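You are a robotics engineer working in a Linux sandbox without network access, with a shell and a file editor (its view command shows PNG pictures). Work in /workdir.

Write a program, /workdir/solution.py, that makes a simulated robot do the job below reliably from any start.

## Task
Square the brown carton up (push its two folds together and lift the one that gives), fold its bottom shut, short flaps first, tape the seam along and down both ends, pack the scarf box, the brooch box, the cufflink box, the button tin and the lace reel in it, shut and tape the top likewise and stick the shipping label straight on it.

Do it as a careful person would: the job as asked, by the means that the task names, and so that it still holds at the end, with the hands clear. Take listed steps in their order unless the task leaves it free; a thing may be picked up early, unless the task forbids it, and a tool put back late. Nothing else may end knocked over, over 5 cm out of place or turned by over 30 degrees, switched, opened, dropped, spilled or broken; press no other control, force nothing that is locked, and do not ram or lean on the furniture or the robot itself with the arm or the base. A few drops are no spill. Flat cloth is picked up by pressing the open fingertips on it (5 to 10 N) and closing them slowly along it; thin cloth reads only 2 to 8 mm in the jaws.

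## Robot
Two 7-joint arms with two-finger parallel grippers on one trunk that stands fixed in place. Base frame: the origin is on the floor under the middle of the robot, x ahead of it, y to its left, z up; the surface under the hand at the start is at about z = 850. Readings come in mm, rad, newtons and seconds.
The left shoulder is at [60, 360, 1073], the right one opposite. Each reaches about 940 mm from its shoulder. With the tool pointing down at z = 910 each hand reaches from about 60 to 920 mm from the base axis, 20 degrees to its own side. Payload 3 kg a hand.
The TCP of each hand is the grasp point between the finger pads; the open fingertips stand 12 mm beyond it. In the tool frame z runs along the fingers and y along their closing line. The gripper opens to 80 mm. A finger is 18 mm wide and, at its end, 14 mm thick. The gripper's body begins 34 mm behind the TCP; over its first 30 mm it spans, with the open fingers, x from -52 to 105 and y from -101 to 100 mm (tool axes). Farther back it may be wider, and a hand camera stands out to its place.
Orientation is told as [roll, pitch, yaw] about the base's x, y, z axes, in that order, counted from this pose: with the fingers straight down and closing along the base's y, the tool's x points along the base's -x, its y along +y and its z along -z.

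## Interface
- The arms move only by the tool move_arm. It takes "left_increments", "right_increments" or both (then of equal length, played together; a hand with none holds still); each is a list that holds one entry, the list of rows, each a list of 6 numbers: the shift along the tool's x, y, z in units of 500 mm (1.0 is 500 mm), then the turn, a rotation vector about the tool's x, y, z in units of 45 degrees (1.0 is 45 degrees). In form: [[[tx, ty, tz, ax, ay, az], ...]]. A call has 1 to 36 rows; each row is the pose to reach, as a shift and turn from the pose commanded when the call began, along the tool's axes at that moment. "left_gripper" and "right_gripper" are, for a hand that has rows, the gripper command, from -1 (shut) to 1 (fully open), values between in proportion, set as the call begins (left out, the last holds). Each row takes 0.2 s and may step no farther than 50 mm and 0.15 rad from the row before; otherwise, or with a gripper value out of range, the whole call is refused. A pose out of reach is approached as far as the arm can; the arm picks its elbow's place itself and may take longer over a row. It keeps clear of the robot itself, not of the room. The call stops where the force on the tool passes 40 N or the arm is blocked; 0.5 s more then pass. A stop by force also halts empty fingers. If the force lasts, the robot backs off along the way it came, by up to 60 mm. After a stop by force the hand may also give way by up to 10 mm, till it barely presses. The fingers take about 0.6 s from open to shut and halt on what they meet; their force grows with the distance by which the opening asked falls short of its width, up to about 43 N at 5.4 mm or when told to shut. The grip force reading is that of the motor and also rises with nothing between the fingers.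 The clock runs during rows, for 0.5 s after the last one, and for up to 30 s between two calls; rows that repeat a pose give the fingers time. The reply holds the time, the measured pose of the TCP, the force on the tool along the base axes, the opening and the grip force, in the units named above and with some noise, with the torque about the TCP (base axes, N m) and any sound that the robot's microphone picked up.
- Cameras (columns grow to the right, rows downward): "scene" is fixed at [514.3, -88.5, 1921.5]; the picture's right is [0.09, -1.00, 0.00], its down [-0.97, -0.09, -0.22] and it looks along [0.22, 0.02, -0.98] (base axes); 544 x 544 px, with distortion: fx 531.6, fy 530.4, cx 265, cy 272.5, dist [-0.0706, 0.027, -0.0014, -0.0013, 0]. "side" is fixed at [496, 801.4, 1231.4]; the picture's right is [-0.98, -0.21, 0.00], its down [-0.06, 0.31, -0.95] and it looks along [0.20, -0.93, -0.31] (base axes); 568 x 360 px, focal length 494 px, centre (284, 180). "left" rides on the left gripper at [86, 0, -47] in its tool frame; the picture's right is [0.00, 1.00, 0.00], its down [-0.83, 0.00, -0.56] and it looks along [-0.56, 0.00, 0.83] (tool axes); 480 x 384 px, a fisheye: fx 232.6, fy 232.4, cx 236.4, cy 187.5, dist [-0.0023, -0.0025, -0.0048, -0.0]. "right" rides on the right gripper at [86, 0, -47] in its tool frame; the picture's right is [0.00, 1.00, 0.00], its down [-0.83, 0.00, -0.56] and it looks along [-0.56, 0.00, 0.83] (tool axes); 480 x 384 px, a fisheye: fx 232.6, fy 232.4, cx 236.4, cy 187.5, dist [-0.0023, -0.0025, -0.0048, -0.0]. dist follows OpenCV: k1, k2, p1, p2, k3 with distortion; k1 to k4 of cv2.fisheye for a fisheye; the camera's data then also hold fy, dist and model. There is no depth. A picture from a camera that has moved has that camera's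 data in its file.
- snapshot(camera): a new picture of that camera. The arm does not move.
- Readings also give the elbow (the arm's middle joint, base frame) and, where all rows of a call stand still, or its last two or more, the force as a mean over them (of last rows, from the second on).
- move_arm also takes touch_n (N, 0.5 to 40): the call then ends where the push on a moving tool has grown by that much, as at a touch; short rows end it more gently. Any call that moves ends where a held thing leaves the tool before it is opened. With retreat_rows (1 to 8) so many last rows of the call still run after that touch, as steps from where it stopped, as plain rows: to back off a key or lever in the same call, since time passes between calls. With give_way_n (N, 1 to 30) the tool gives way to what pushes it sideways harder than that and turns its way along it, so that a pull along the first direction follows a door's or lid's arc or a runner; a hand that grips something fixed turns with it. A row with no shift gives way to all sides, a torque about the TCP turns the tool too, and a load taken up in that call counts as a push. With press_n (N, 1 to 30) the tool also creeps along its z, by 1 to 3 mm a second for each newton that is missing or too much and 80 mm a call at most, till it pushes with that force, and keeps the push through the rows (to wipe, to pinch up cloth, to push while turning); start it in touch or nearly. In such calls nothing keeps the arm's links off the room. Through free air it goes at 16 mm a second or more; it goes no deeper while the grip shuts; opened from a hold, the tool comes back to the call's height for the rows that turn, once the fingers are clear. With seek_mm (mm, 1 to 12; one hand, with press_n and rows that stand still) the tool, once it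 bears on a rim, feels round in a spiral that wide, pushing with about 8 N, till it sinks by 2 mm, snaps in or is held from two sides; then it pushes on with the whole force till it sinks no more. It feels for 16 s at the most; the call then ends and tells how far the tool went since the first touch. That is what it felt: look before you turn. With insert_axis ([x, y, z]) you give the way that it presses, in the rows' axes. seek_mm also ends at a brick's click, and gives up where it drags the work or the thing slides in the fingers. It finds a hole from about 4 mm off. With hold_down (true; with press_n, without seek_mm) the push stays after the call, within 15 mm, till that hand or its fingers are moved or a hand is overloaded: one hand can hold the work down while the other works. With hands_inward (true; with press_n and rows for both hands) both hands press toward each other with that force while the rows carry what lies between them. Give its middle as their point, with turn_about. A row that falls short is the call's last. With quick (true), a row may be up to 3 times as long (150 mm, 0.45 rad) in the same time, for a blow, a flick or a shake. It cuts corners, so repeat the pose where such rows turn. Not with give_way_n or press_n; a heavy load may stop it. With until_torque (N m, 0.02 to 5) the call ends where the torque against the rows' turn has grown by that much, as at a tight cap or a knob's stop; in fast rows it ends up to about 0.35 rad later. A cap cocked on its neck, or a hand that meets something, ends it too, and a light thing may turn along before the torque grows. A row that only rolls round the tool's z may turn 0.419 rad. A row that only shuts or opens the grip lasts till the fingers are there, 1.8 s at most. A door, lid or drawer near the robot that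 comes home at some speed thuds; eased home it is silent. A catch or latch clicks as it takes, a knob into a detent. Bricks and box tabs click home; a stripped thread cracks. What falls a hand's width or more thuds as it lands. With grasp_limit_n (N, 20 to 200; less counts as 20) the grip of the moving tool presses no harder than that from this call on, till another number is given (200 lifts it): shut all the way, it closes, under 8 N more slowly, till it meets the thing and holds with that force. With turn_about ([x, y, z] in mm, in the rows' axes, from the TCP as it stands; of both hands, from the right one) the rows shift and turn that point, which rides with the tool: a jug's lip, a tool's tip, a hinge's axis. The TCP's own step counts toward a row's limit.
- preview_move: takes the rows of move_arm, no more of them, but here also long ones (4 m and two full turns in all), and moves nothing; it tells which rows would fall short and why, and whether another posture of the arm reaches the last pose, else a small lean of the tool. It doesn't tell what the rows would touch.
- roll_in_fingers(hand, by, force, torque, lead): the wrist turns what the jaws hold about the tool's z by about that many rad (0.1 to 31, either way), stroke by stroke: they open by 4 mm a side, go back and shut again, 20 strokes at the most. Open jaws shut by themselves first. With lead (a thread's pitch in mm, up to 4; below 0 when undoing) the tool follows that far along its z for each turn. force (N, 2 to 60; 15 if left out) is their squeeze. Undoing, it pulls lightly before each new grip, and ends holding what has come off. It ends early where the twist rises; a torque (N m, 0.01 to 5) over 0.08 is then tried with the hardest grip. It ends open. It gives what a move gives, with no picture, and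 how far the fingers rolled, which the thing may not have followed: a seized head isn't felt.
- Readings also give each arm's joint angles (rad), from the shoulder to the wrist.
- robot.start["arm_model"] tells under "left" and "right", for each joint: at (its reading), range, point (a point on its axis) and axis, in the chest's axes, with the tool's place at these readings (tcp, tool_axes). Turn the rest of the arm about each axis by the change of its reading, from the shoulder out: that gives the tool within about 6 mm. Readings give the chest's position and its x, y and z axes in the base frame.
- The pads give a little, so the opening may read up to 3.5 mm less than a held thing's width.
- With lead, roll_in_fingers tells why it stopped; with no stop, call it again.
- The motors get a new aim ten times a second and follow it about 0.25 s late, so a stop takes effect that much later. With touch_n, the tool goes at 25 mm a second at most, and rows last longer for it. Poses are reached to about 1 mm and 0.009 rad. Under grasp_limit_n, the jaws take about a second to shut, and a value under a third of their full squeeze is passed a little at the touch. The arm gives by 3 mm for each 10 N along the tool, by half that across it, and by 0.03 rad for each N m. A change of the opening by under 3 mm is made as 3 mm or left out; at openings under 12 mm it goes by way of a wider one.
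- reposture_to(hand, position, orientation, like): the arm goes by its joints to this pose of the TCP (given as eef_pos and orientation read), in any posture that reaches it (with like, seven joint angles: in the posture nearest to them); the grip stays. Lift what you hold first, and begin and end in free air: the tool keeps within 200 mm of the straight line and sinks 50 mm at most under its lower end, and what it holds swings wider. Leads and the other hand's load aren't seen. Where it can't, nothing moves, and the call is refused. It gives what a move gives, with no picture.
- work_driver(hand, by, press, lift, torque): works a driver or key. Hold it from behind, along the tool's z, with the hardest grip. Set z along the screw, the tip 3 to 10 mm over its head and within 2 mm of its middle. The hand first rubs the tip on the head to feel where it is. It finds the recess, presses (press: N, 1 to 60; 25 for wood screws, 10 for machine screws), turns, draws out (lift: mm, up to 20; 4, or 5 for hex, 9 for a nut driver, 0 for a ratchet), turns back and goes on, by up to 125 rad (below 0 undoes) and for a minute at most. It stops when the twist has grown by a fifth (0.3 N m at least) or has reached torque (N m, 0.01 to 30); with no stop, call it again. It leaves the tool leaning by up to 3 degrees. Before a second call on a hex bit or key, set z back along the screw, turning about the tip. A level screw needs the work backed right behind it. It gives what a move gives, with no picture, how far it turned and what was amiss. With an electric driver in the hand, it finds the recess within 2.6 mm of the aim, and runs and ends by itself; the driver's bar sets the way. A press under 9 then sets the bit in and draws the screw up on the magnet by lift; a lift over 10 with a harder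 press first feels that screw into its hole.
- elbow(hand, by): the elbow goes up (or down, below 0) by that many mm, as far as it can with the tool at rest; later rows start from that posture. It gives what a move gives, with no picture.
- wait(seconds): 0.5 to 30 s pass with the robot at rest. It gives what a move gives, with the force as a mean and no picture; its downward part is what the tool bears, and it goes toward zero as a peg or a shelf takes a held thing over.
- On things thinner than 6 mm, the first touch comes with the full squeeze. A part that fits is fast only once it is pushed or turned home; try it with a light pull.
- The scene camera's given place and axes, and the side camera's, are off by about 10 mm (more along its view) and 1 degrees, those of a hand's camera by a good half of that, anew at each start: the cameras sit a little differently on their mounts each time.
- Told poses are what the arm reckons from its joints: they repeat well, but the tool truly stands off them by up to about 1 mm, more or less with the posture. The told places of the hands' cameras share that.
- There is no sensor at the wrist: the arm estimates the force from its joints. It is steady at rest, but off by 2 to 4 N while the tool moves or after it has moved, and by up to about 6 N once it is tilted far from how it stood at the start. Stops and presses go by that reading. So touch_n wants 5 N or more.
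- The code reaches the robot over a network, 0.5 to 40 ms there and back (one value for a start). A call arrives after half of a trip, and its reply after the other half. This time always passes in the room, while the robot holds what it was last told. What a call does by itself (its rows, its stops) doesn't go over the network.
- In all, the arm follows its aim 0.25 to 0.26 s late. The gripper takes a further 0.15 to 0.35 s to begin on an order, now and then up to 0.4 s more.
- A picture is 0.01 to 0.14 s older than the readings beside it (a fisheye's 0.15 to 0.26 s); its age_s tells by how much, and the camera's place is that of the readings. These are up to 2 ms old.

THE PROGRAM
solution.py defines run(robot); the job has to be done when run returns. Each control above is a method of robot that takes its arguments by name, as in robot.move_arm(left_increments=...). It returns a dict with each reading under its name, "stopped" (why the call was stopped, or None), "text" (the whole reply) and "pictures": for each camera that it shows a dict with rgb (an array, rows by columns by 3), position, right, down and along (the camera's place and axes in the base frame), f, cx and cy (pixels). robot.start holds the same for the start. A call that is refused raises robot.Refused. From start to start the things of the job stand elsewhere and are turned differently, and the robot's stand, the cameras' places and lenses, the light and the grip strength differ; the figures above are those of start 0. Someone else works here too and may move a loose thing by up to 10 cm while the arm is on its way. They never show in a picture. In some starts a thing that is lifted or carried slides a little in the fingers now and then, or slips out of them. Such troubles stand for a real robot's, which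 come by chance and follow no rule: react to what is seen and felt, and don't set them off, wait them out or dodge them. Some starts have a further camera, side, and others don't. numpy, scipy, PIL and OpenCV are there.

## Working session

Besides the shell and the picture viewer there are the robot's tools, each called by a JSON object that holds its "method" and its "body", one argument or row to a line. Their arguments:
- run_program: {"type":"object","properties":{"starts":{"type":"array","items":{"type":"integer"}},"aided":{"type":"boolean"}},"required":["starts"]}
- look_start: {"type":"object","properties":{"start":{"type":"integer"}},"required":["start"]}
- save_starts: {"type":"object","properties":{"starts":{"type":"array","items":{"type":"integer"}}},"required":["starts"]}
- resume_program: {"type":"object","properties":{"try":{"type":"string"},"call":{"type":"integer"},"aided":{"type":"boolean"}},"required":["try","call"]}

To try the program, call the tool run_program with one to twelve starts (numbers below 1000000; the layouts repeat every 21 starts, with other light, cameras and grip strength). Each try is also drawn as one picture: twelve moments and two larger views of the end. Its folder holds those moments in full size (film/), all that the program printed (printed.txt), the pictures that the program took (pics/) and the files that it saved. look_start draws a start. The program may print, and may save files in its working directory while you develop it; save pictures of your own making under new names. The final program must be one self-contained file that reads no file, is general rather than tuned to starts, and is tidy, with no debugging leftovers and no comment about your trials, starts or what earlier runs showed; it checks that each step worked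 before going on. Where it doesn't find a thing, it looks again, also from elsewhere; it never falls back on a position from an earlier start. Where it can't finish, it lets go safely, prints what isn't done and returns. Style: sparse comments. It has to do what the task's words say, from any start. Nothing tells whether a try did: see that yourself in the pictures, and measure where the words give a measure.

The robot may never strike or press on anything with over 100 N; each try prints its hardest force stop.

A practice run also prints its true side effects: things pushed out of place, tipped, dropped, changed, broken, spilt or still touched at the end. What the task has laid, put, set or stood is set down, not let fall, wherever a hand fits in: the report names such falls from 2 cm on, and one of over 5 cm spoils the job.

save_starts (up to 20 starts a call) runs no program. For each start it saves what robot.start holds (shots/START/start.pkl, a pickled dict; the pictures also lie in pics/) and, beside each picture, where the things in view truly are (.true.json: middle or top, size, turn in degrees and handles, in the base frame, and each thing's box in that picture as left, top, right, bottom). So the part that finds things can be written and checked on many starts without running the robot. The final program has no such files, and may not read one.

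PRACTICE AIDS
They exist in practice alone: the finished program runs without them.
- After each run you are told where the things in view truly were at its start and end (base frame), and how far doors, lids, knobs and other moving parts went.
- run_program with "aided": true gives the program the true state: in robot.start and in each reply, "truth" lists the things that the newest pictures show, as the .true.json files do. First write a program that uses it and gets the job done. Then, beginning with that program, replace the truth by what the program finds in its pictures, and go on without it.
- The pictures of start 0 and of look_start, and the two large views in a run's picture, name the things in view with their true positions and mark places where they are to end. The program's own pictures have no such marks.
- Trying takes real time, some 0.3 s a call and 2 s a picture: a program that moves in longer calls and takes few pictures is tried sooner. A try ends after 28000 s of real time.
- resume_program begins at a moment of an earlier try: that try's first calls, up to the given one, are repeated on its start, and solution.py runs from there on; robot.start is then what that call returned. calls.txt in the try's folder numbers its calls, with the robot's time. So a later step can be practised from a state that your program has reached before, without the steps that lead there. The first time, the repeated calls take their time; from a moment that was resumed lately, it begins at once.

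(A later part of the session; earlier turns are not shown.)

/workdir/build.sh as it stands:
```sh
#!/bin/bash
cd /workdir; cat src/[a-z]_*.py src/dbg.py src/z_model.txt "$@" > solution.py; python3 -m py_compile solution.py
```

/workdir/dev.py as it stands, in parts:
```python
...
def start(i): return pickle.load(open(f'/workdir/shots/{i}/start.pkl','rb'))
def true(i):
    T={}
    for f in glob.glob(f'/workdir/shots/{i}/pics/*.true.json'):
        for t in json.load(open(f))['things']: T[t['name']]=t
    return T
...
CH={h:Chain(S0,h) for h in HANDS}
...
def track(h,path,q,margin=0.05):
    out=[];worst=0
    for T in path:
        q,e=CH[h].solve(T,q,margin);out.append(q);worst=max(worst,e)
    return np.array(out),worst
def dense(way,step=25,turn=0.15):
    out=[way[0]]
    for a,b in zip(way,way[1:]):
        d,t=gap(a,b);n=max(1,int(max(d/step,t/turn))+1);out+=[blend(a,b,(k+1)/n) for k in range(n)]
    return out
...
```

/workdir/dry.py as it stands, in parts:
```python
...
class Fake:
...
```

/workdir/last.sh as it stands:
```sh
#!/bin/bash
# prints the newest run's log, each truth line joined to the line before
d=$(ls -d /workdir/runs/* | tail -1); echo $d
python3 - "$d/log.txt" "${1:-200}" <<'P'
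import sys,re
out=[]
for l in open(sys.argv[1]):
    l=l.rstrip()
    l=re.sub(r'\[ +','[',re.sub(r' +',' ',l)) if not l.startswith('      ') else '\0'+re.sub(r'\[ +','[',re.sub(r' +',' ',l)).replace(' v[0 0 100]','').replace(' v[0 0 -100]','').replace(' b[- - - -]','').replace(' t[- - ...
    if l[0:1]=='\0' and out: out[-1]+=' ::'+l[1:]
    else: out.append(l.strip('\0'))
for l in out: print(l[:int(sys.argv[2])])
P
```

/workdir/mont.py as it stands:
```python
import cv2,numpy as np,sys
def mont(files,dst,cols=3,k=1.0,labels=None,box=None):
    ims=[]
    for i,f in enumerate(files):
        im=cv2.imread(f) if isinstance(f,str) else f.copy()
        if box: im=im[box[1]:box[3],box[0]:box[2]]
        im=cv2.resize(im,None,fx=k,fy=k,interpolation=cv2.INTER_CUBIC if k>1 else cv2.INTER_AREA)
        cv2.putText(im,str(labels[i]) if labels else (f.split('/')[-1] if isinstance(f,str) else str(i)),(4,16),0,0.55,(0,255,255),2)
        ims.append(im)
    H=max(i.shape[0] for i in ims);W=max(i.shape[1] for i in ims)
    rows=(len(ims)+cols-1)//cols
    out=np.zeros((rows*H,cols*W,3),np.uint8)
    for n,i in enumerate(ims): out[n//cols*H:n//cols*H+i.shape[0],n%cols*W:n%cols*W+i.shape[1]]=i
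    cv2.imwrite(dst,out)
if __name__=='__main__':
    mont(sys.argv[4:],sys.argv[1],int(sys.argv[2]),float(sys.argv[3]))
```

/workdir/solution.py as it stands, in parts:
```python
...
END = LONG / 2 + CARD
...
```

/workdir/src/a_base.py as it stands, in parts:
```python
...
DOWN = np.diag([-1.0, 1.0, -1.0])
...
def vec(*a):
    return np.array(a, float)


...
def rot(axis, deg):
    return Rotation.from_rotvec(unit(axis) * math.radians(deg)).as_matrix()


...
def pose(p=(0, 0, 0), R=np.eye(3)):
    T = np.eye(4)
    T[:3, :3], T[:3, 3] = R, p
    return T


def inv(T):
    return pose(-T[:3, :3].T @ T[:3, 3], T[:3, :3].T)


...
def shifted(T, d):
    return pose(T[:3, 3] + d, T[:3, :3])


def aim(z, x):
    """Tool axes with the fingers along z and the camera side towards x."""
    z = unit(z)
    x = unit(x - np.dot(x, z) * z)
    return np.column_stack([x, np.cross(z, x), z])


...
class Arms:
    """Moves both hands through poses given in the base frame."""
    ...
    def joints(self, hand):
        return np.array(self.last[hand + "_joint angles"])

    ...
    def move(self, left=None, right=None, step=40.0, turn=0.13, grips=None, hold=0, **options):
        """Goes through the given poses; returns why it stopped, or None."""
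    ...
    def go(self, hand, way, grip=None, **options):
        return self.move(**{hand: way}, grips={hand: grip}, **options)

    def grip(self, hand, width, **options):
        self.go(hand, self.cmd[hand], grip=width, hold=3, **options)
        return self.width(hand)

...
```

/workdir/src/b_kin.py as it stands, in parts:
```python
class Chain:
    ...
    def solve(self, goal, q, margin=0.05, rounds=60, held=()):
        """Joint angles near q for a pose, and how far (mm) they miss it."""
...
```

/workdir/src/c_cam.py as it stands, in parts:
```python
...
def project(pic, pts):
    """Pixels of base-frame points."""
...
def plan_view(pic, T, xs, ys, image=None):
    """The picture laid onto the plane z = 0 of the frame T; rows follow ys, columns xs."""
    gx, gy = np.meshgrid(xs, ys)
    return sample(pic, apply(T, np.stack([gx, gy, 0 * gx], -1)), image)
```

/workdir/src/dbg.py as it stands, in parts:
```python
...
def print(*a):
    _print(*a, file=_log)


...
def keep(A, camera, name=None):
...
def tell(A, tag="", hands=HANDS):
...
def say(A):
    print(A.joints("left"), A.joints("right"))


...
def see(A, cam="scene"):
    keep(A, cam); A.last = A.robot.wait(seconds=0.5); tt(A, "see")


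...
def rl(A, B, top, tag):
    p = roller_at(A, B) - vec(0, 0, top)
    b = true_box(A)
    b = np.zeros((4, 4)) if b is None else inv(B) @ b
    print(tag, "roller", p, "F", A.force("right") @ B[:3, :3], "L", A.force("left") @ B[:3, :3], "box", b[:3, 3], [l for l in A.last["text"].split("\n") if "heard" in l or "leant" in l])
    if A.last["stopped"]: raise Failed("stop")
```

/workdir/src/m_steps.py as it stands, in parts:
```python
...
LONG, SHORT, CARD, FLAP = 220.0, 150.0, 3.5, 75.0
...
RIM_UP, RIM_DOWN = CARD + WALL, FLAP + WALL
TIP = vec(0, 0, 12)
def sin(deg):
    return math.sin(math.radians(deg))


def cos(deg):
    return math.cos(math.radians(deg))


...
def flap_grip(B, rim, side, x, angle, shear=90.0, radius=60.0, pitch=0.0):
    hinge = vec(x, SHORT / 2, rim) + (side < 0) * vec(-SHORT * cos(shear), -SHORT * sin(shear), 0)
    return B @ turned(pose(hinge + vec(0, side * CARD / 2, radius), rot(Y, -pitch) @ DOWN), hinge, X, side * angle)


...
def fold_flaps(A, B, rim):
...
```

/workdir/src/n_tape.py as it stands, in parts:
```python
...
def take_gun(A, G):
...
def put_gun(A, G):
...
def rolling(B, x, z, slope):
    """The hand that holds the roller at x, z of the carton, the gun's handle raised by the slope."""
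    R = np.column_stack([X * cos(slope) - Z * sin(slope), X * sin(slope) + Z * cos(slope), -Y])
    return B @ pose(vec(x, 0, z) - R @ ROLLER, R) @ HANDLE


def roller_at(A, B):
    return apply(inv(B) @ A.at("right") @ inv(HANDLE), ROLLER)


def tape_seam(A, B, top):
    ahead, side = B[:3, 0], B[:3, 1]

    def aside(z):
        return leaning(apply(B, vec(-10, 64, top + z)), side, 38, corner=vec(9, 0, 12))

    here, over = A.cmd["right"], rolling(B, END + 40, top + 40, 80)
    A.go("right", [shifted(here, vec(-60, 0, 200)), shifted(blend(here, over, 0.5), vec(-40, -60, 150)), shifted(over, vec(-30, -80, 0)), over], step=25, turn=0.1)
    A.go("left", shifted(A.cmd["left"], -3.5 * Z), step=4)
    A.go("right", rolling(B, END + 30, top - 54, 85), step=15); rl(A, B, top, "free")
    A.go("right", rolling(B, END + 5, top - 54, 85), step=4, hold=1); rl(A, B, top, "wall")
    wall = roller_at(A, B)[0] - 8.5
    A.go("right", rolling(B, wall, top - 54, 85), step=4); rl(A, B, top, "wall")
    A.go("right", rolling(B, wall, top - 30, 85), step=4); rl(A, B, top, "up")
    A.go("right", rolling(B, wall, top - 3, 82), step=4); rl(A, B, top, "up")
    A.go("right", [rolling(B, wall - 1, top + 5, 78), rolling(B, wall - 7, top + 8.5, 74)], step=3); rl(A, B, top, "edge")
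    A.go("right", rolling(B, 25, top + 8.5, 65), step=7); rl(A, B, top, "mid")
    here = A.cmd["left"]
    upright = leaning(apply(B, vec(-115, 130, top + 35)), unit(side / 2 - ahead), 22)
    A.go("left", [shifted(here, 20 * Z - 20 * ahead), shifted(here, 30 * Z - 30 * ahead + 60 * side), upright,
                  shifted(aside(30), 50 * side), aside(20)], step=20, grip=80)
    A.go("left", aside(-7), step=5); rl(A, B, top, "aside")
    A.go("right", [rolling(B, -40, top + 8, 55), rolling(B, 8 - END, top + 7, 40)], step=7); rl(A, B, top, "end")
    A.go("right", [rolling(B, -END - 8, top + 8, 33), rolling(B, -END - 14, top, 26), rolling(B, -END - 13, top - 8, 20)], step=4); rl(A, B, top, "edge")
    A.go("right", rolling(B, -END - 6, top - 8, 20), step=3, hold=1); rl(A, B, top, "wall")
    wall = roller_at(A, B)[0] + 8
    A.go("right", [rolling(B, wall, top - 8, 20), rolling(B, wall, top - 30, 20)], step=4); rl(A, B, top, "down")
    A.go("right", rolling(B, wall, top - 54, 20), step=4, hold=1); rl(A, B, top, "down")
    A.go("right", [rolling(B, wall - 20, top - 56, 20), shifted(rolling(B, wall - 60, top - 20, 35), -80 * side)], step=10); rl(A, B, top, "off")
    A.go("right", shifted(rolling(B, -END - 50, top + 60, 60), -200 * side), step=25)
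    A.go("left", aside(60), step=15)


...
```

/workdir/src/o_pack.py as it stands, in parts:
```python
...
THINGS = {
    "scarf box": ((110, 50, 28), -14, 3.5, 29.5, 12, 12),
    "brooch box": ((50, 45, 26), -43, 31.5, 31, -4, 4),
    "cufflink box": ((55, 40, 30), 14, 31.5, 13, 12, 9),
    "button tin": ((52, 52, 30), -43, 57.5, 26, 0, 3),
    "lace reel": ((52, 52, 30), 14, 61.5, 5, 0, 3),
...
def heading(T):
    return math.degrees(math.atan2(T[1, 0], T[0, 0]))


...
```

```bash
cd /workdir && cat > t7.py <<'EOF'
exec(open('dev.py').read()); exec(open('dry.py').read())
Fake.near=-99
def way(B,top,s):
    return [rolling(B,END+40,top+40,80),rolling(B,END+8,top-54,85),rolling(B,END+8,top,82),rolling(B,25,top+8,68),rolling(B,-40,top+8,60),rolling(B,8-END,top+7,s+12),rolling(B,-END-14,top,s+4),rolling(B,-END-8,top-8,s),rolling(B,-END-8,top-54,s),rolling(B,-END-30,top-54,s)]
c=CH["right"]
for tilt in (15,20.5):
 HANDLE = pose(vec(-48, -16, -1), rot(Y, -tilt) @ DOWN)
 for yaw in (-20,-10,0):
  for sl in (20,35,45):
   s=f"{tilt} {yaw} {sl} "
   for cen,top in (((700,-40),108.4),((650,-40),108.4),((650,-70),108.4),((640,-100),108.4),((650,-70),180)):
    B=pose(vec(*cen,850),rot(Z,yaw)); W=way(B,top,sl)
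    q,e=c.solve(W[0],(0,0.5,0,1.6,0.8,1.2,1),held=[0],rounds=200)
    Q,w=track("right",dense(W,15,0.06),q)
    s+=f"| q5 {Q[:,4].max():.2f} q4 {Q[:,3].min():.1f} q6 {Q[:,5].min():.1f} m{w:.0f}"
   print(s)
EOF
python t7.py | cut -c1-230
```

```text
15 -20 20 | q5 2.81 q4 1.3 q6 0.6 m27| q5 2.81 q4 1.5 q6 0.6 m47| q5 2.81 q4 1.5 q6 0.7 m44| q5 2.81 q4 1.6 q6 0.7 m35| q5 2.81 q4 1.5 q6 0.6 m60
15 -20 35 | q5 2.81 q4 1.3 q6 0.6 m0| q5 2.81 q4 1.5 q6 0.6 m44| q5 2.81 q4 1.5 q6 0.6 m7| q5 2.81 q4 1.6 q6 0.7 m1| q5 2.73 q4 1.5 q6 0.6 m0
15 -20 45 | q5 2.66 q4 1.3 q6 0.6 m0| q5 2.76 q4 1.5 q6 0.6 m0| q5 2.69 q4 1.5 q6 0.6 m0| q5 2.63 q4 1.6 q6 0.7 m0| q5 2.53 q4 1.5 q6 0.6 m0
15 -10 20 | q5 2.64 q4 1.0 q6 0.8 m0| q5 2.78 q4 1.3 q6 0.9 m0| q5 2.71 q4 1.4 q6 0.9 m0| q5 2.60 q4 1.4 q6 0.9 m0| q5 2.63 q4 1.3 q6 0.8 m0
15 -10 35 | q5 2.47 q4 1.0 q6 0.8 m0| q5 2.57 q4 1.3 q6 0.8 m0| q5 2.50 q4 1.4 q6 0.9 m0| q5 2.43 q4 1.4 q6 0.9 m0| q5 2.37 q4 1.3 q6 0.8 m0
15 -10 45 | q5 2.32 q4 1.0 q6 0.8 m0| q5 2.41 q4 1.3 q6 0.8 m0| q5 2.33 q4 1.4 q6 0.9 m0| q5 2.27 q4 1.4 q6 0.9 m0| q5 2.20 q4 1.3 q6 0.8 m0
15 0 20 | q5 0.14 q4 0.5 q6 -0.5 m2| q5 2.37 q4 1.1 q6 1.1 m0| q5 2.24 q4 1.2 q6 1.1 m0| q5 2.02 q4 1.2 q6 0.6 m0| q5 2.19 q4 1.0 q6 1.0 m0
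15 0 35 | q5 0.14 q4 0.5 q6 -0.4 m2| q5 2.20 q4 1.1 q6 1.1 m0| q5 2.10 q4 1.2 q6 1.1 m0| q5 2.01 q4 1.2 q6 1.2 m0| q5 2.02 q4 1.0 q6 1.2 m0
15 0 45 | q5 0.14 q4 0.5 q6 -0.2 m2| q5 2.07 q4 1.1 q6 1.1 m0| q5 1.98 q4 1.2 q6 1.1 m0| q5 1.89 q4 1.2 q6 1.2 m0| q5 1.90 q4 1.0 q6 1.2 m0
20.5 -20 20 | q5 2.81 q4 1.3 q6 0.5 m54| q5 2.81 q4 1.5 q6 0.5 m52| q5 2.81 q4 1.5 q6 0.5 m71| q5 2.81 q4 1.6 q6 0.6 m105| q5 2.81 q4 1.4 q6 0.5 m27
20.5 -20 35 | q5 2.81 q4 1.3 q6 0.5 m7| q5 2.81 q4 1.5 q6 0.5 m19| q5 2.81 q4 1.5 q6 0.5 m19| q5 2.81 q4 1.6 q6 0.5 m8| q5 2.78 q4 1.4 q6 0.4 m0
20.5 -20 45 | q5 2.75 q4 1.3 q6 0.5 m0| q5 2.81 q4 1.5 q6 0.5 m0| q5 2.76 q4 1.5 q6 0.5 m0| q5 2.69 q4 1.6 q6 0.5 m0| q5 2.55 q4 1.4 q6 0.4 m0
20.5 -10 20 | q5 2.79 q4 1.0 q6 0.7 m0| q5 2.81 q4 1.3 q6 0.7 m10| q5 2.81 q4 1.4 q6 0.8 m0| q5 2.75 q4 1.4 q6 0.8 m0| q5 2.75 q4 1.2 q6 0.7 m0
20.5 -10 35 | q5 2.56 q4 1.0 q6 0.7 m0| q5 2.66 q4 1.3 q6 0.7 m0| q5 2.59 q4 1.4 q6 0.8 m0| q5 2.53 q4 1.4 q6 0.8 m0| q5 2.42 q4 1.2 q6 0.7 m0
20.5 -10 45 | q5 2.37 q4 1.0 q6 0.7 m0| q5 2.46 q4 1.3 q6 0.7 m0| q5 2.38 q4 1.4 q6 0.8 m0| q5 2.32 q4 1.4 q6 0.8 m0| q5 2.21 q4 1.2 q6 0.7 m0
20.5 0 20 | q5 0.15 q4 0.5 q6 -0.5 m24| q5 2.52 q4 1.1 q6 1.0 m0| q5 2.36 q4 1.1 q6 0.9 m0| q5 2.21 q4 1.2 q6 0.5 m0| q5 2.29 q4 1.0 q6 0.8 m0
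20.5 0 35 | q5 0.09 q4 0.5 q6 -0.5 m4| q5 2.29 q4 1.1 q6 1.0 m0| q5 2.19 q4 1.1 q6 1.0 m0| q5 2.08 q4 1.2 q6 1.0 m0| q5 2.07 q4 1.0 q6 1.0 m0
20.5 0 45 | q5 0.09 q4 0.5 q6 -0.3 m4| q5 2.12 q4 1.1 q6 1.0 m0| q5 2.03 q4 1.1 q6 1.0 m0| q5 1.94 q4 1.2 q6 1.1 m0| q5 1.91 q4 1.0 q6 1.0 m0
```

```bash
cd /workdir && python - <<'EOF'
s=open('src/n_tape.py').read()
old=s[s.index('    A.go("right", [rolling(B, -40, top + 8, 55)'):s.index('    A.go("left", aside(60)')]
new='''    A.go("right", [rolling(B, -40, top + 8, 58), rolling(B, 8 - END, top + 7, 46)], step=7); rl(A, B, top, "end")
    A.go("right", [rolling(B, -END - 8, top + 8, 41), rolling(B, -END - 14, top, 37), rolling(B, -END - 13, top - 8, 35)], step=4); rl(A, B, top, "edge")
    A.go("right", rolling(B, -END - 6, top - 8, 35), step=3, hold=1); rl(A, B, top, "wall")
    wall = roller_at(A, B)[0] + 8
    A.go("right", [rolling(B, wall, top - 8, 35), rolling(B, wall, top - 30, 35)], step=4); rl(A, B, top, "down")
    A.go("right", rolling(B, wall, top - 54, 35), step=4, hold=1); rl(A, B, top, "down")
    A.go("right", [rolling(B, wall - 20, top - 56, 35), shifted(rolling(B, wall - 55, top - 20, 45), -80 * side)], step=10); rl(A, B, top, "off")
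    A.go("right", shifted(rolling(B, -END - 50, top + 60, 60), -200 * side), step=25)
'''
s=s.replace(old,new)
open('src/n_tape.py','w').write(s)
EOF
cat > t3.py <<'EOF'
exec(open('dev.py').read()); exec(open('dry.py').read())
box=lambda A:B
print=lambda *a,p=print:None if str(a[0])=="middle" or "black/bar fold" in str(a[0]) else p(*a)
for c,rim in (((700,-40),RIM_UP),((700,-40),RIM_DOWN),((650,-40),RIM_UP),((650,-70),RIM_DOWN),((640,-90),RIM_UP)):
    print(c,rim)
    B=pose(vec(*c,850),rot(Z,float(sys.argv[1])))
    A=Arms(Fake([[0.1,0.6,0.4,1.4,-0.3,1.2,0.6],[0.1,0.3,0.3,1.9,-0.1,1.,0.5]])); Fake.near=-99; Fake.gun=False
    A.move(flap_grip(B,rim,1,0,-33),flap_grip(B,rim,-1,-70,-36,radius=105),grips={"left":0,"right":40})
    Fake.near=14
    fold_flaps(A,B,rim); print(A.joints("left").round(1),A.joints("right").round(1))
    G = pose(vec(788, -426, 879), rot(Z, -3))
    take_gun(A,G); Fake.gun=True
    tape_seam(A,B,rim+CARD); put_gun(A,G); print(A.joints("left").round(1),A.joints("right").round(1))
EOF
python t3.py -11 2>&1 | cut -c1-200 | head -40
```

```text
(700, -40) 104.9
  ~~ hands 9 black/bar fold_flaps:224:A.go("left", [corner(B, rim, 20), corner(B, rim, 42)], turn=
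  ~~ hands 11 black/bar fold_flaps:225:A.go("right", [press(0, 80), pose(top(30, -150, 100), sidewa
[ 0.4  0.4  0.2  2.  -1.1  0.3  1.4] [-0.9  0.6  1.2  1.8  0.2  0.8 -1.4]
[-0.3  0.7  0.9  1.5  0.2  1.  -1.5] [ 0.   0.5 -0.2  1.6  0.1  1.1 -0.1]
(700, -40) 176.4
  ~~ hands 9 black/bar fold_flaps:224:A.go("left", [corner(B, rim, 20), corner(B, rim, 42)], turn=
  ~~ hands 11 black/bar fold_flaps:225:A.go("right", [press(0, 80), pose(top(30, -150, 100), sidewa
[ 0.1  0.3  0.5  2.  -1.   0.4  1.2] [-0.8  0.4  1.1  1.7  0.4  0.9 -1.4]
[-0.1  0.6  0.6  1.4  0.4  1.1 -1.5] [ 0.1  0.5 -0.3  1.6  0.1  1.1 -0.1]
(650, -40) 104.9
  ~~ hands 9 black/bar fold_flaps:224:A.go("left", [corner(B, rim, 20), corner(B, rim, 42)], turn=
  ~~ hands 11 black/bar fold_flaps:225:A.go("right", [press(0, 80), pose(top(30, -150, 100), sidewa
[ 0.2  0.3  0.4  2.1 -1.3  0.4  1.5] [-1.2  0.9  1.5  2.  -0.4  0.7 -1. ]
[-0.1  0.4  0.6  1.7  0.5  0.9 -1.7] [ 0.2  0.5 -0.3  1.6  0.2  1.1 -0.2]
(650, -70) 176.4
  ~~ hands 9 black/bar fold_flaps:224:A.go("left", [corner(B, rim, 20), corner(B, rim, 42)], turn=
  ~~ hands 11 black/bar fold_flaps:225:A.go("right", [press(0, 80), pose(top(30, -150, 100), sidewa
[ 0.   0.2  0.7  2.1 -1.   0.5  1.3] [-0.9  0.1  1.   1.9  0.8  1.  -1.6]
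[ 0.1  0.4  0.4  1.6  0.6  1.1 -1.6] [ 0.2  0.5 -0.4  1.6  0.2  1.1 -0.2]
(640, -90) 104.9
  ~~ hands 9 black/bar fold_flaps:224:A.go("left", [corner(B, rim, 20), corner(B, rim, 42)], turn=
  ~~ hands 11 black/bar fold_flaps:225:A.go("right", [press(0, 80), pose(top(30, -150, 100), sidewa
[ 0.4  0.3  0.3  2.1 -1.2  0.4  1.5] [-1.3  0.5  1.5  2.1  0.3  0.8 -1.5]
  !! right miss 2 q4 2.90 j2 0.65 [ 376. -241. 1196.] [ 0.3 -1.1 -0.3  2.9  1.1  0.9  0.9] tape_seam:79:A.go("right", shifted(rolling(B, -END - 50, top + 60, 60), -
[-0.1  0.5  0.7  1.7  0.4  0.9 -1.5] [ 0.2  0.5 -0.4  1.6  0.2  1.1 -0.2]
```

```bash
cd /workdir && cat > t8.py <<'EOF'
exec(open('dev.py').read())
ims=[];labs=[]
for i in range(21):
    T=true(i); L=T.get('shipping label'); F=T.get('label feeder')
    if i<6: print(i,L,F)
    S=start(i)
    for cam in ('side','right','left'):
        p=S['pictures'].get(cam)
        if p is None or L is None: continue
        u=project(p,np.array(L['centre'],float)); d=np.linalg.norm(np.array(L['centre'])-p['position'])
        h,w=p['rgb'].shape[:2]
        if cam=='side' and 30<u[0]<w-30 and 30<u[1]<h-30:
            r=int(110*p['f']/d)
            im=cv2.getRectSubPix(p['rgb'],(2*r,2*r),tuple(map(float,u)))[:,:,::-1]
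            ims.append((d,cv2.resize(im,(300,300),interpolation=cv2.INTER_CUBIC),f"{i} {d:.0f}"))
ims.sort(key=lambda t:t[0])
mont([t[1] for t in ims[:8]],'v/a.png',4,1,[t[2] for t in ims[:8]])
EOF
python t8.py | cut -c1-420
```

```text
0 {'name': 'shipping label', 'centre': [895.0, -419.0, 925.0], 'size': [76.0, 114.0, 0.0], 'yaw': -88.0, 'tilt': 0, 'foot_top_z': [924.0, 926.0], 'box': [24, 250, 53, 276]} None
1 {'name': 'shipping label', 'centre': [871.0, -428.0, 925.0], 'size': [76.0, 114.0, 0.0], 'yaw': -84.0, 'tilt': 0, 'foot_top_z': [924.0, 926.0], 'box': [-12, 210, 15, 242]} None
2 {'name': 'shipping label', 'centre': [984.0, -318.0, 925.0], 'size': [76.0, 114.0, 0.0], 'yaw': -89.0, 'tilt': 0, 'foot_top_z': [924.0, 926.0], 'box': [4, 283, 25, 301]} None
3 {'name': 'shipping label', 'centre': [938.0, -438.0, 925.0], 'size': [76.0, 114.0, 0.0], 'yaw': -97.0, 'tilt': 0, 'foot_top_z': [924.0, 926.0], 'box': [2, 250, 30, 277]} None
4 {'name': 'shipping label', 'centre': [880.0, -378.0, 925.0], 'size': [76.0, 114.0, 0.0], 'yaw': -90.0, 'tilt': 0, 'foot_top_z': [924.0, 926.0], 'box': [14, 227, 46, 258]} None
5 {'name': 'shipping label', 'centre': [865.0, -373.0, 925.0], 'size': [76.0, 114.0, 0.0], 'yaw': -93.0, 'tilt': 0, 'foot_top_z': [924.0, 926.0], 'box': [20, 251, 51, 280]} None
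```

View /workdir/v/a.png

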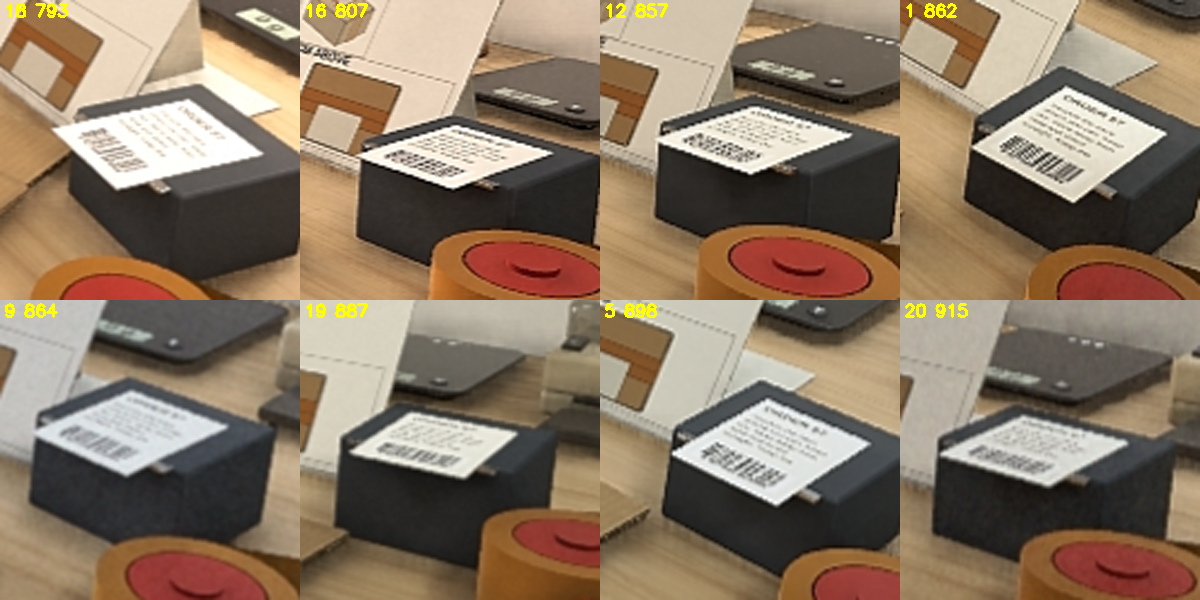

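```bash
cd /workdir && cat > t8.py <<'EOF'
exec(open('dev.py').read())
for i in range(21):
    T=true(i); L=T.get('shipping label'); G=T.get('red tape gun')
    s=f"{i} {L['centre'][:2] if L else None} {L['yaw'] if L else ''}"
    if G and L:
        M=inv(pose(L['centre'],rot(Z,L['yaw']+90)))@pose(G['centre'],rot(Z,G['yaw'])); s+=f" gun rel {M[:2,3].round()} {heading(M):.0f}"
    print(s, [k for k in T if 'carton' not in k and k not in THINGS and 'label' not in k])
EOF
python t8.py | cut -c1-200; grep -l "leaf" exp/*.py | head; ls v; python - <<'EOF'
import glob
print([f for f in glob.glob('/workdir/runs/*/p*.png') if 'leaf' in f or 'card' in f][:5])
EOF
```

```text
0 [895.0, -419.0] -88.0 []
1 [871.0, -428.0] -84.0 []
2 [984.0, -318.0] -89.0 []
3 [938.0, -438.0] -97.0 []
4 [880.0, -378.0] -90.0 ['order board']
5 [865.0, -373.0] -93.0 ['order board']
6 [874.0, -426.0] -91.0 []
7 [881.0, -328.0] -89.0 ['order board', 'skein']
8 [884.0, -332.0] -90.0 ['skein']
9 [902.0, -324.0] -95.0 []
10 [843.0, -321.0] -87.0 []
11 [904.0, -316.0] -90.0 []
12 [944.0, -378.0] -90.0 ['order board']
13 [897.0, -322.0] -92.0 ['order board']
14 [884.0, -432.0] -90.0 []
15 [894.0, -270.0] -98.0 []
16 [861.0, -274.0] -87.0 ['order board']
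17 [910.0, -328.0] -87.0 ['order board', 'skein']
18 [903.0, -324.0] -95.0 ['order board', 'skein']
19 [852.0, -272.0] -89.0 []
20 [884.0, -432.0] -90.0 ['skein', 'order board']
a.png
b.png
c.png
[]
```

```bash
cd /workdir && cat > t8.py <<'EOF'
exec(open('dev.py').read())
ims=[];labs=[]
for i in range(21):
    T=true(i); L=T.get('shipping label'); p=start(i)['pictures']['scene']
    F=pose(vec(*L['centre'][:2],910),rot(Z,L['yaw']+90)@np.array([[0,1,0],[-1,0,0],[0,0,1.]]))
    im=plan_view(p,F,np.arange(-200,260,2.2),np.arange(100,-380,-2.2))[:,:,::-1].copy()
    ims.append(im);labs.append(i)
mont(ims,'v/a.png',7,1,labs)
EOF
python t8.py | cut -c1-200
```

```text
(no output)
```

View /workdir/v/a.png

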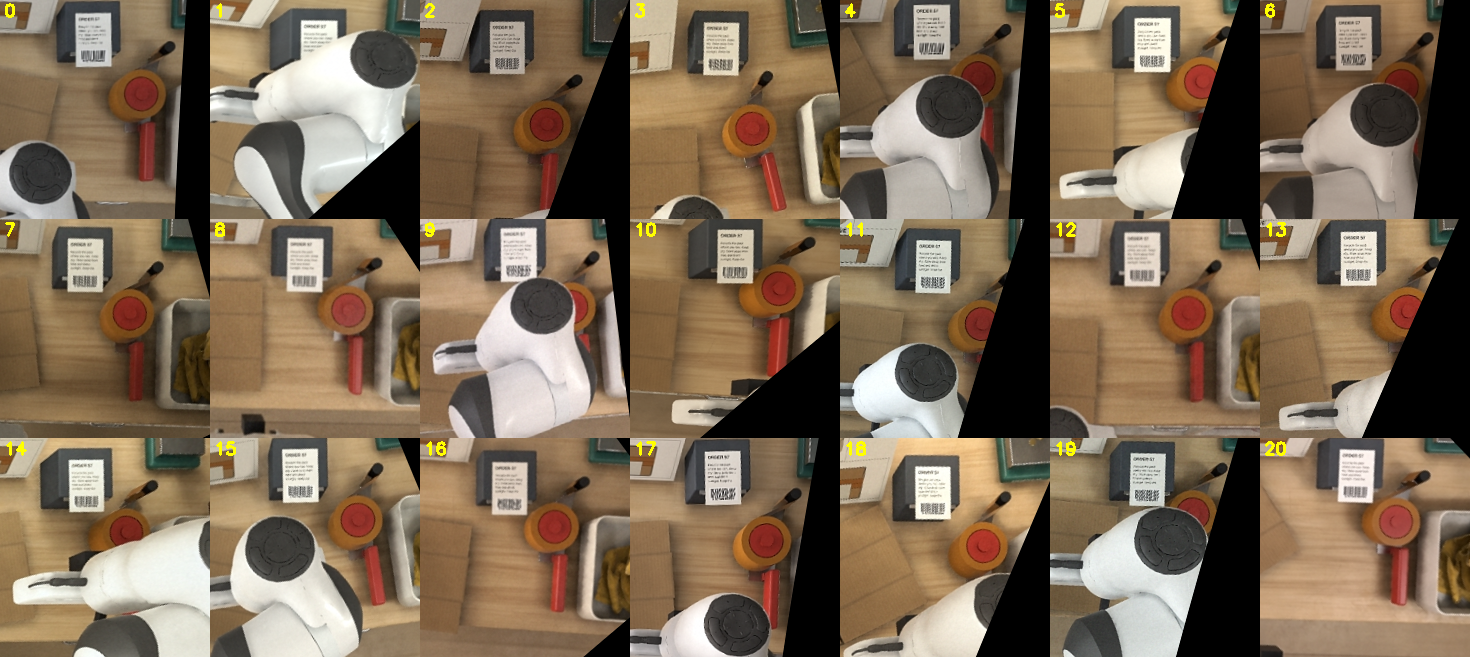

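```bash
cd /workdir && python - <<'EOF'
s=open('src/n_tape.py').read()
s=s.replace('''def tape_seam(A, B, top):
    ahead, side = B[:3, 0], B[:3, 1]
''','''def tape_seam(A, B, top, low=35):
    ahead, side = B[:3, 0], B[:3, 1]
''').replace(", 35)",", low)").replace("top + 7, 46)","top + 7, low + 11)").replace("top + 8, 41)","top + 8, low + 6)").replace("top, 37)","top, low + 2)").replace("low=low)","low=35)")
s=s.replace("wall = roller_at(A, B)[0] - 8.5","wall = roller_at(A, B)[0] - 10.5")
open('src/n_tape.py','w').write(s)
EOF
grep -n "low" src/n_tape.py | cut -c1-160
cat > src/p_label.py <<'EOF'


def label_grip(L, pitch):
    """The right hand with its fingertips on the near end of a label, whose frame has x along its length."""
    R = aim(vec(cos(pitch), 0, -sin(pitch)), -Y)
    return L @ pose(vec(-39, 10, 0) - R @ TIP, R)
EOF
cat > exp/e29.py <<'EOF'


def lab(A, tag):
    tell(A, tag, ["right"])
    print("   ", [{k: v for k, v in t.items() if k not in ("box", "name")} for t in A.last.get("truth") or [] if "label" in t["name"]])


def main(A):
    see(A)
    B = box(A)
    G = pose(vec(788, -426, 879), rot(Z, -3))
    take_gun(A, G)
    tape_seam(A, B, RIM_UP + CARD, 42)
    put_gun(A, G)
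    A.go("left", shifted(A.cmd["left"], vec(-100, 150, 80)))
    see(A)
    L = pose(vec(984, -318, 925), rot(Z, 1))
    T = label_grip(L, 40)
    A.go("right", [shifted(A.cmd["right"], 80 * Z), shifted(T, vec(-70, 0, 120))], grip=30); say(A)
    keep(A, "right")
    A.go("right", [shifted(T, vec(-30, 0, 10)), T], step=10, hold=1); keep(A, "right"); lab(A, "at")
    A.grip("right", 0); keep(A, "right"); lab(A, "grip")
    A.go("right", shifted(T, vec(-10, 0, 20)), step=5); keep(A, "right"); lab(A, "up")
    A.go("right", shifted(T, vec(-20, 0, 60)), step=8); keep(A, "right"); lab(A, "up")
    A.go("right", shifted(T, vec(-60, 0, 150)), step=15); keep(A, "right"); lab(A, "up"); keep(A, "scene")
EOF
./build.sh exp/e29.py; sed -n 280,285p runs/058_start2/calls.txt
```

```text
50:def tape_seam(A, B, top, low=35):
72:    A.go("right", [rolling(B, -40, top + 8, 58), rolling(B, 8 - END, top + 7, low + 11)], step=7); rl(A, B, top, "end")
73:    A.go("right", [rolling(B, -END - 8, top + 8, low + 6), rolling(B, -END - 14, top, low + 2), rolling(B, -END - 13, top - 8, low)], step=4); rl(A, B, top, 
74:    A.go("right", rolling(B, -END - 6, top - 8, low), step=3, hold=1); rl(A, B, top, "wall")
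76:    A.go("right", [rolling(B, wall, top - 8, low), rolling(B, wall, top - 30, low)], step=4); rl(A, B, top, "down")
77:    A.go("right", rolling(B, wall, top - 54, low), step=4, hold=1); rl(A, B, top, "down")
78:    A.go("right", [rolling(B, wall - 20, top - 56, low), shifted(rolling(B, wall - 55, top - 20, 45), -80 * side)], step=10); rl(A, B, top, "off")
280 592.7 s move_arm
281 592.7 s snapshot
282 593.7 s wait
283 595.0 s move_arm
284 599.0 s reposture_to
285 600.9 s move_arm
```

{"method": "resume_program", "body": {
  "try": "058_start2",
  "call": 280,
  "aided": true
}}

```text
start 2: the program ran to its end; ended at 703 s after 56 calls; force stops 0; side effects: pc label is still touched; picture: runs/060_start2/film.png
truly, at the start (base frame, mm): brown carton middle [715.0, -15.0, 852.0], turned -95.0 degrees; scarf box middle [686.0, 278.0, 872.0], turned 83.0 degrees; brown carton inside top [671.0, -11.0, 928.0], turned -95.0 degrees; brooch box middle [765.0, 220.0, 871.0], turned 83.0 degrees; cufflink box middle [776.0, 315.0, 873.0], turned 83.0 degrees; button tin middle [847.0, 210.0, 873.0], turned 83.0 degrees; lace reel middle [859.0, 305.0, 873.0], turned 83.0 degrees; shipping label middle [984.0, -318.0, 925.0], turned -89.0 degrees; brown carton back bottom flap middle [615.0, -157.0, 861.0], turned to 0.0 degrees (shut 90.0, open 0.0); brown carton right bottom flap middle [616.0, -192.0, 854.0], turned to -0.0 degrees (shut 90.0, open 0.0); brown carton back wall middle [703.0, -164.0, 861.0], turned to 178.0 degrees (shut 90.0, open 0.0); brown carton right wall middle [701.0, -199.0, 854.0], turned to 2.0 degrees (shut 90.0, open 0.0); brown carton front bottom flap middle [627.0, -8.0, 852.0], turned to 0.0 degrees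 (shut 90.0, open 0.0); brown carton left bottom flap middle [633.0, 27.0, 858.0], turned to 0.0 degrees (shut 90.0, open 0.0); brown carton back top flap middle [792.0, -171.0, 861.0], turned to 0.0 degrees (shut 90.0, open 0.0); brown carton left wall middle [718.0, 20.0, 858.0], turned to 2.0 degrees (shut 90.0, open 0.0)
truly, at the end (base frame, mm): brown carton middle [678.0, -111.0, 902.0], turned 162.0 degrees; scarf box middle [695.0, -55.0, 868.0], turned 71.0 degrees; brooch box middle [686.0, -83.0, 895.0], turned 72.0 degrees; cufflink box middle [704.0, -29.0, 897.0], turned 71.0 degrees; button tin middle [684.0, -79.0, 923.0], turned -22.0 degrees; lace reel middle [701.0, -28.0, 927.0], turned -19.0 degrees; shipping label middle [910.0, -320.0, 1043.0], turned -89.0 degrees; label feeder middle [1010.0, -318.0, 887.0], turned -89.0 degrees; red tape gun middle [792.0, -425.0, 879.0], turned -3.0 degrees; brown carton right top flap middle [631.0, -14.0, 949.0], turned to 90.0 degrees (shut 90.0, open 0.0); brown carton back top flap middle [712.0, -1.0, 953.0], turned to 90.3 degrees (shut 90.0, open 0.0); brown carton back wall middle [724.0, 35.0, 903.0], turned to 90.8 degrees (shut 90.0, open 0.0); brown carton right wall middle [595.0, -3.0, 903.0], turned to 89.2 degrees (shut 90.0, open 0.0); brown carton left top flap middle [771.0, -62.0, 949.0], turned to 90.0 degrees (shut 90.0, open 0.0); brown carton left wall middle [807.0, -73.0, 903.0], turned to 89.2 degrees (shut 90.0, open 0.0); brown carton front top flap middle [690.0, -75.0, 953.0], turned to 90.3 degrees (shut 90.0, open 0.0)
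truly, parts that move: brown carton back bottom flap turns from 90 (shut) to 0 (open) degrees: 0 at the start, 0 to 89.9 on the way, 89.9 at the end; brown carton right bottom flap turns from 90 (shut) to 0 (open) degrees: -0 at the start, -0 to 89.7 on the way, 89.7 at the end; brown carton back wall turns from 90 (shut) to 0 (open) degrees: 178 at the start, 90.8 to 178 on the way, 90.8 at the end; brown carton right wall turns from 90 (shut) to 0 (open) degrees: 2 at the start, 2 to 89.2 on the way, 89.2 at the end; brown carton front bottom flap turns from 90 (shut) to 0 (open) degrees: 0 at the start, 0 to 89.9 on the way, 89.9 at the end; brown carton left bottom flap turns from 90 (shut) to 0 (open) degrees: 0 at the start, 0 to 89.7 on the way, 89.7 at the end; brown carton back top flap turns from 90 (shut) to 0 (open) degrees: 0 at the start, -30.9 to 90.3 on the way, 90.3 at the end; brown carton left wall turns from 90 (shut) to 0 (open) degrees: 2 at the start, 2 to 89.2 on the way, 89.2 at the end
```

```bash
cd /workdir && ./last.sh 330 | cut -c1-330; d=$(ls -d runs/*/ | tail -1); python mont.py v/a.png 4 0.8 $d/p0[2-9]*.png
```

```text
/workdir/runs/060_start2
 see wall=89 b[- R90 F90 B90] t[L89 R89 F85 B85] at [701. -37.7 902.6] yaw 161.7
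[gripped] t=613.7 | r [718 -369 878] e1.0/0.00 F[-2.5 0.8 1.3] w22.0 :: wall=89 b[- R90 F90 B90] t[- R90 F86 B86] at [701. -37.9 902.4] yaw 161.7
 gun [770.0, -355.0, 879.0] -3.0 0 in hand [3. 0.9 0.2] [-91.3 -15.9 -0.2] grip 27.6
 gun [770.0, -355.0, 909.0] -3.0 0 in hand [2.9 0.6 0.8] [-91.3 -16.4 0.2] grip 27.8
free roller [142.5 -0.1 -53.7] F [-3.2 3.2 -6.9] L [-1.7 2.2 9.8] box [0.1 -0.2 52.4] []
wall roller [125. -0.7 -53.7] F [1.1 3.2 -6.3] L [-0.7 1.8 9.3] box [0.1 -0.2 52.4] ['heard: rip']
wall roller [121.6 -0.7 -54. ] F [1.4 4.1 -6.3] L [-0.3 2. 9.3] box [0.1 -0.2 52.4] []
up roller [120.6 -1.4 -30.7] F [0.5 3.4 -9.1] L [-0.5 1.9 9.3] box [0.1 -0.2 52.4] ['heard: snap, rip']
up roller [119.5 -1.5 -2.9] F [-0.2 3.9 -6.9] L [0.4 1.8 8.6] box [-0. -0.2 52.5] ['heard: rip']
edge roller [110.8 0.3 9.6] F [1.2 4.5 -4.5] L [-0.2 2.1 8.7] box [-0. -0.2 52.5] ['heard: rip']
mid roller [25.8 0.5 12.5] F [-1.2 3.3 1.1] L [0.5 1.7 7.4] box [-0. -0.2 52.5] ['heard: rip, rip']
aside roller [25.5 0.9 12.7] F [-2.2 5.2 1.8] L [-2.9 -1.9 15.1] box [-0. 0.1 52.5] []
end roller [-103.7 -0.9 11.4] F [-2.7 3.2 -0.5] L [-2.3 -1.9 14.7] box [0. -0.1 52.5] ['heard: rip, rip, rip, rip']
edge roller [-128.8 -0.7 -8.5] F [-3.9 3.8 -5.8] L [-3.1 -2.1 15.3] box [0. -0. 52.5] []
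wall roller [-125.2 0.8 -9.3] F [-9.1 3.9 -7. ] L [-1.3 -2.4 14.8] box [0.1 -0.2 52.5] ['heard: rip']
down roller [-122.7 0.2 -31.8] F [-8.2 4.9 -5.3] L [-1. -2.7 14.9] box [0.2 -0.2 52.5] ['heard: rip']
down roller [-122.5 1. -55.7] F [-7.9 3.3 -4.9] L [-1.1 -2.6 14.8] box [0.3 -0.2 52.5] []
off roller [-172.6 -80.7 -19. ] F [-3.6 4. -7.3] L [-1.5 -1.5 14.5] box [0.3 -0.2 52.5] ['heard: snap']
 gun [772.0, -355.0, 892.0] -3.0 2 in hand [4.1 1.1 -1.3] [-89.1 -16. 0.4] grip 27.6
[down] t=673.3 | r [719 -369 878] e0.7/0.01 F[-0.6 0.4 0.1] w22.0 :: wall=89 b[- - - B90] t[L90 R90 F90 B90] at [701. -38. 902.4] yaw 161.7
 gun [771.0, -354.0, 879.0] -3.0 0 in hand [3.6 1.7 -0.7] [-89.6 -16. 0.4] grip 28.1
[back] t=686.0 | r [739 -439 1002] e0.4/0.00 F[0.2 1.2 -0.4] w44.8 :: wall=89 b[- - - B90] t[L90 R90 F90 B90] at [701. -38. 902.4] yaw 161.7
 gun [792.0, -425.0, 879.0] -3.0 0 in hand [43.8 1. -97.6] [-43.5 -15.8 -130.4] grip 0.1 :: see wall=89 t[- R90 F90 B90] at [701. -37.8 902.3] yaw 161.8
[-0.3 0.2 0.4 1.8 0.6 1.3 -1.9] [0. 0.6 -0. 1.7 -0.3 0. -1.3]
[at] t=696.3 | r [935 -308 932] e1.3/0.00 F[-2. 1.5 0. ] w29.8
 [{'centre': [984.0, -318.0, 925.0], 'size': [76.0, 114.0, 0.0], 'yaw': -89.0, 'tilt': 0, 'foot_top_z': [924.0, 926.0]}, {'centre': [1010.0, -318.0, 887.0], 'size': [120.0, 118.0, 75.0], 'yaw': -89.0, 'tilt': 0, 'foot_top_z': [850.0, 925.0]}]
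[grip] t=698.0 | r [936 -308 945] e12.5/0.03 F[1.1 1.3 13.4] w0.6
 [{'centre': [978.0, -318.0, 950.0], 'size': [76.0, 114.0, 0.0], 'yaw': -89.0, 'tilt': 42, 'foot_top_z': [925.0, 974.0]}, {'centre': [1010.0, -318.0, 887.0], 'size': [120.0, 118.0, 75.0], 'yaw': -89.0, 'tilt': 0, 'foot_top_z': [850.0, 925.0]}]
[up] t=699.6 | r [925 -308 952] e0.6/0.00 F[-1.3 0.6 -1.8] w0.4
 [{'centre': [975.0, -319.0, 940.0], 'size': [76.0, 114.0, 0.0], 'yaw': -89.0, 'tilt': 8, 'foot_top_z': [925.0, 955.0]}, {'centre': [1010.0, -318.0, 887.0], 'size': [120.0, 118.0, 75.0], 'yaw': -89.0, 'tilt': 0, 'foot_top_z': [850.0, 925.0]}]
[up] t=701.3 | r [916 -308 992] e1.1/0.00 F[-0.4 0.1 -2.4] w0.4
 [{'centre': [958.0, -319.0, 960.0], 'size': [76.0, 114.0, 0.0], 'yaw': -89.0, 'tilt': 39, 'foot_top_z': [925.0, 995.0]}, {'centre': [1010.0, -318.0, 887.0], 'size': [120.0, 118.0, 75.0], 'yaw': -89.0, 'tilt': 0, 'foot_top_z': [850.0, 925.0]}]
[up] t=703.2 | r [876 -309 1082] e0.8/0.00 F[-0.7 1.5 -2.1] w0.4
 [{'centre': [910.0, -320.0, 1043.0], 'size': [76.0, 114.0, 0.0], 'yaw': -89.0, 'tilt': 51, 'foot_top_z': [1000.0, 1085.0]}, {'centre': [1010.0, -318.0, 887.0], 'size': [120.0, 118.0, 75.0], 'yaw': -89.0, 'tilt': 0, 'foot_top_z': [850.0, 925.0]}]
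```

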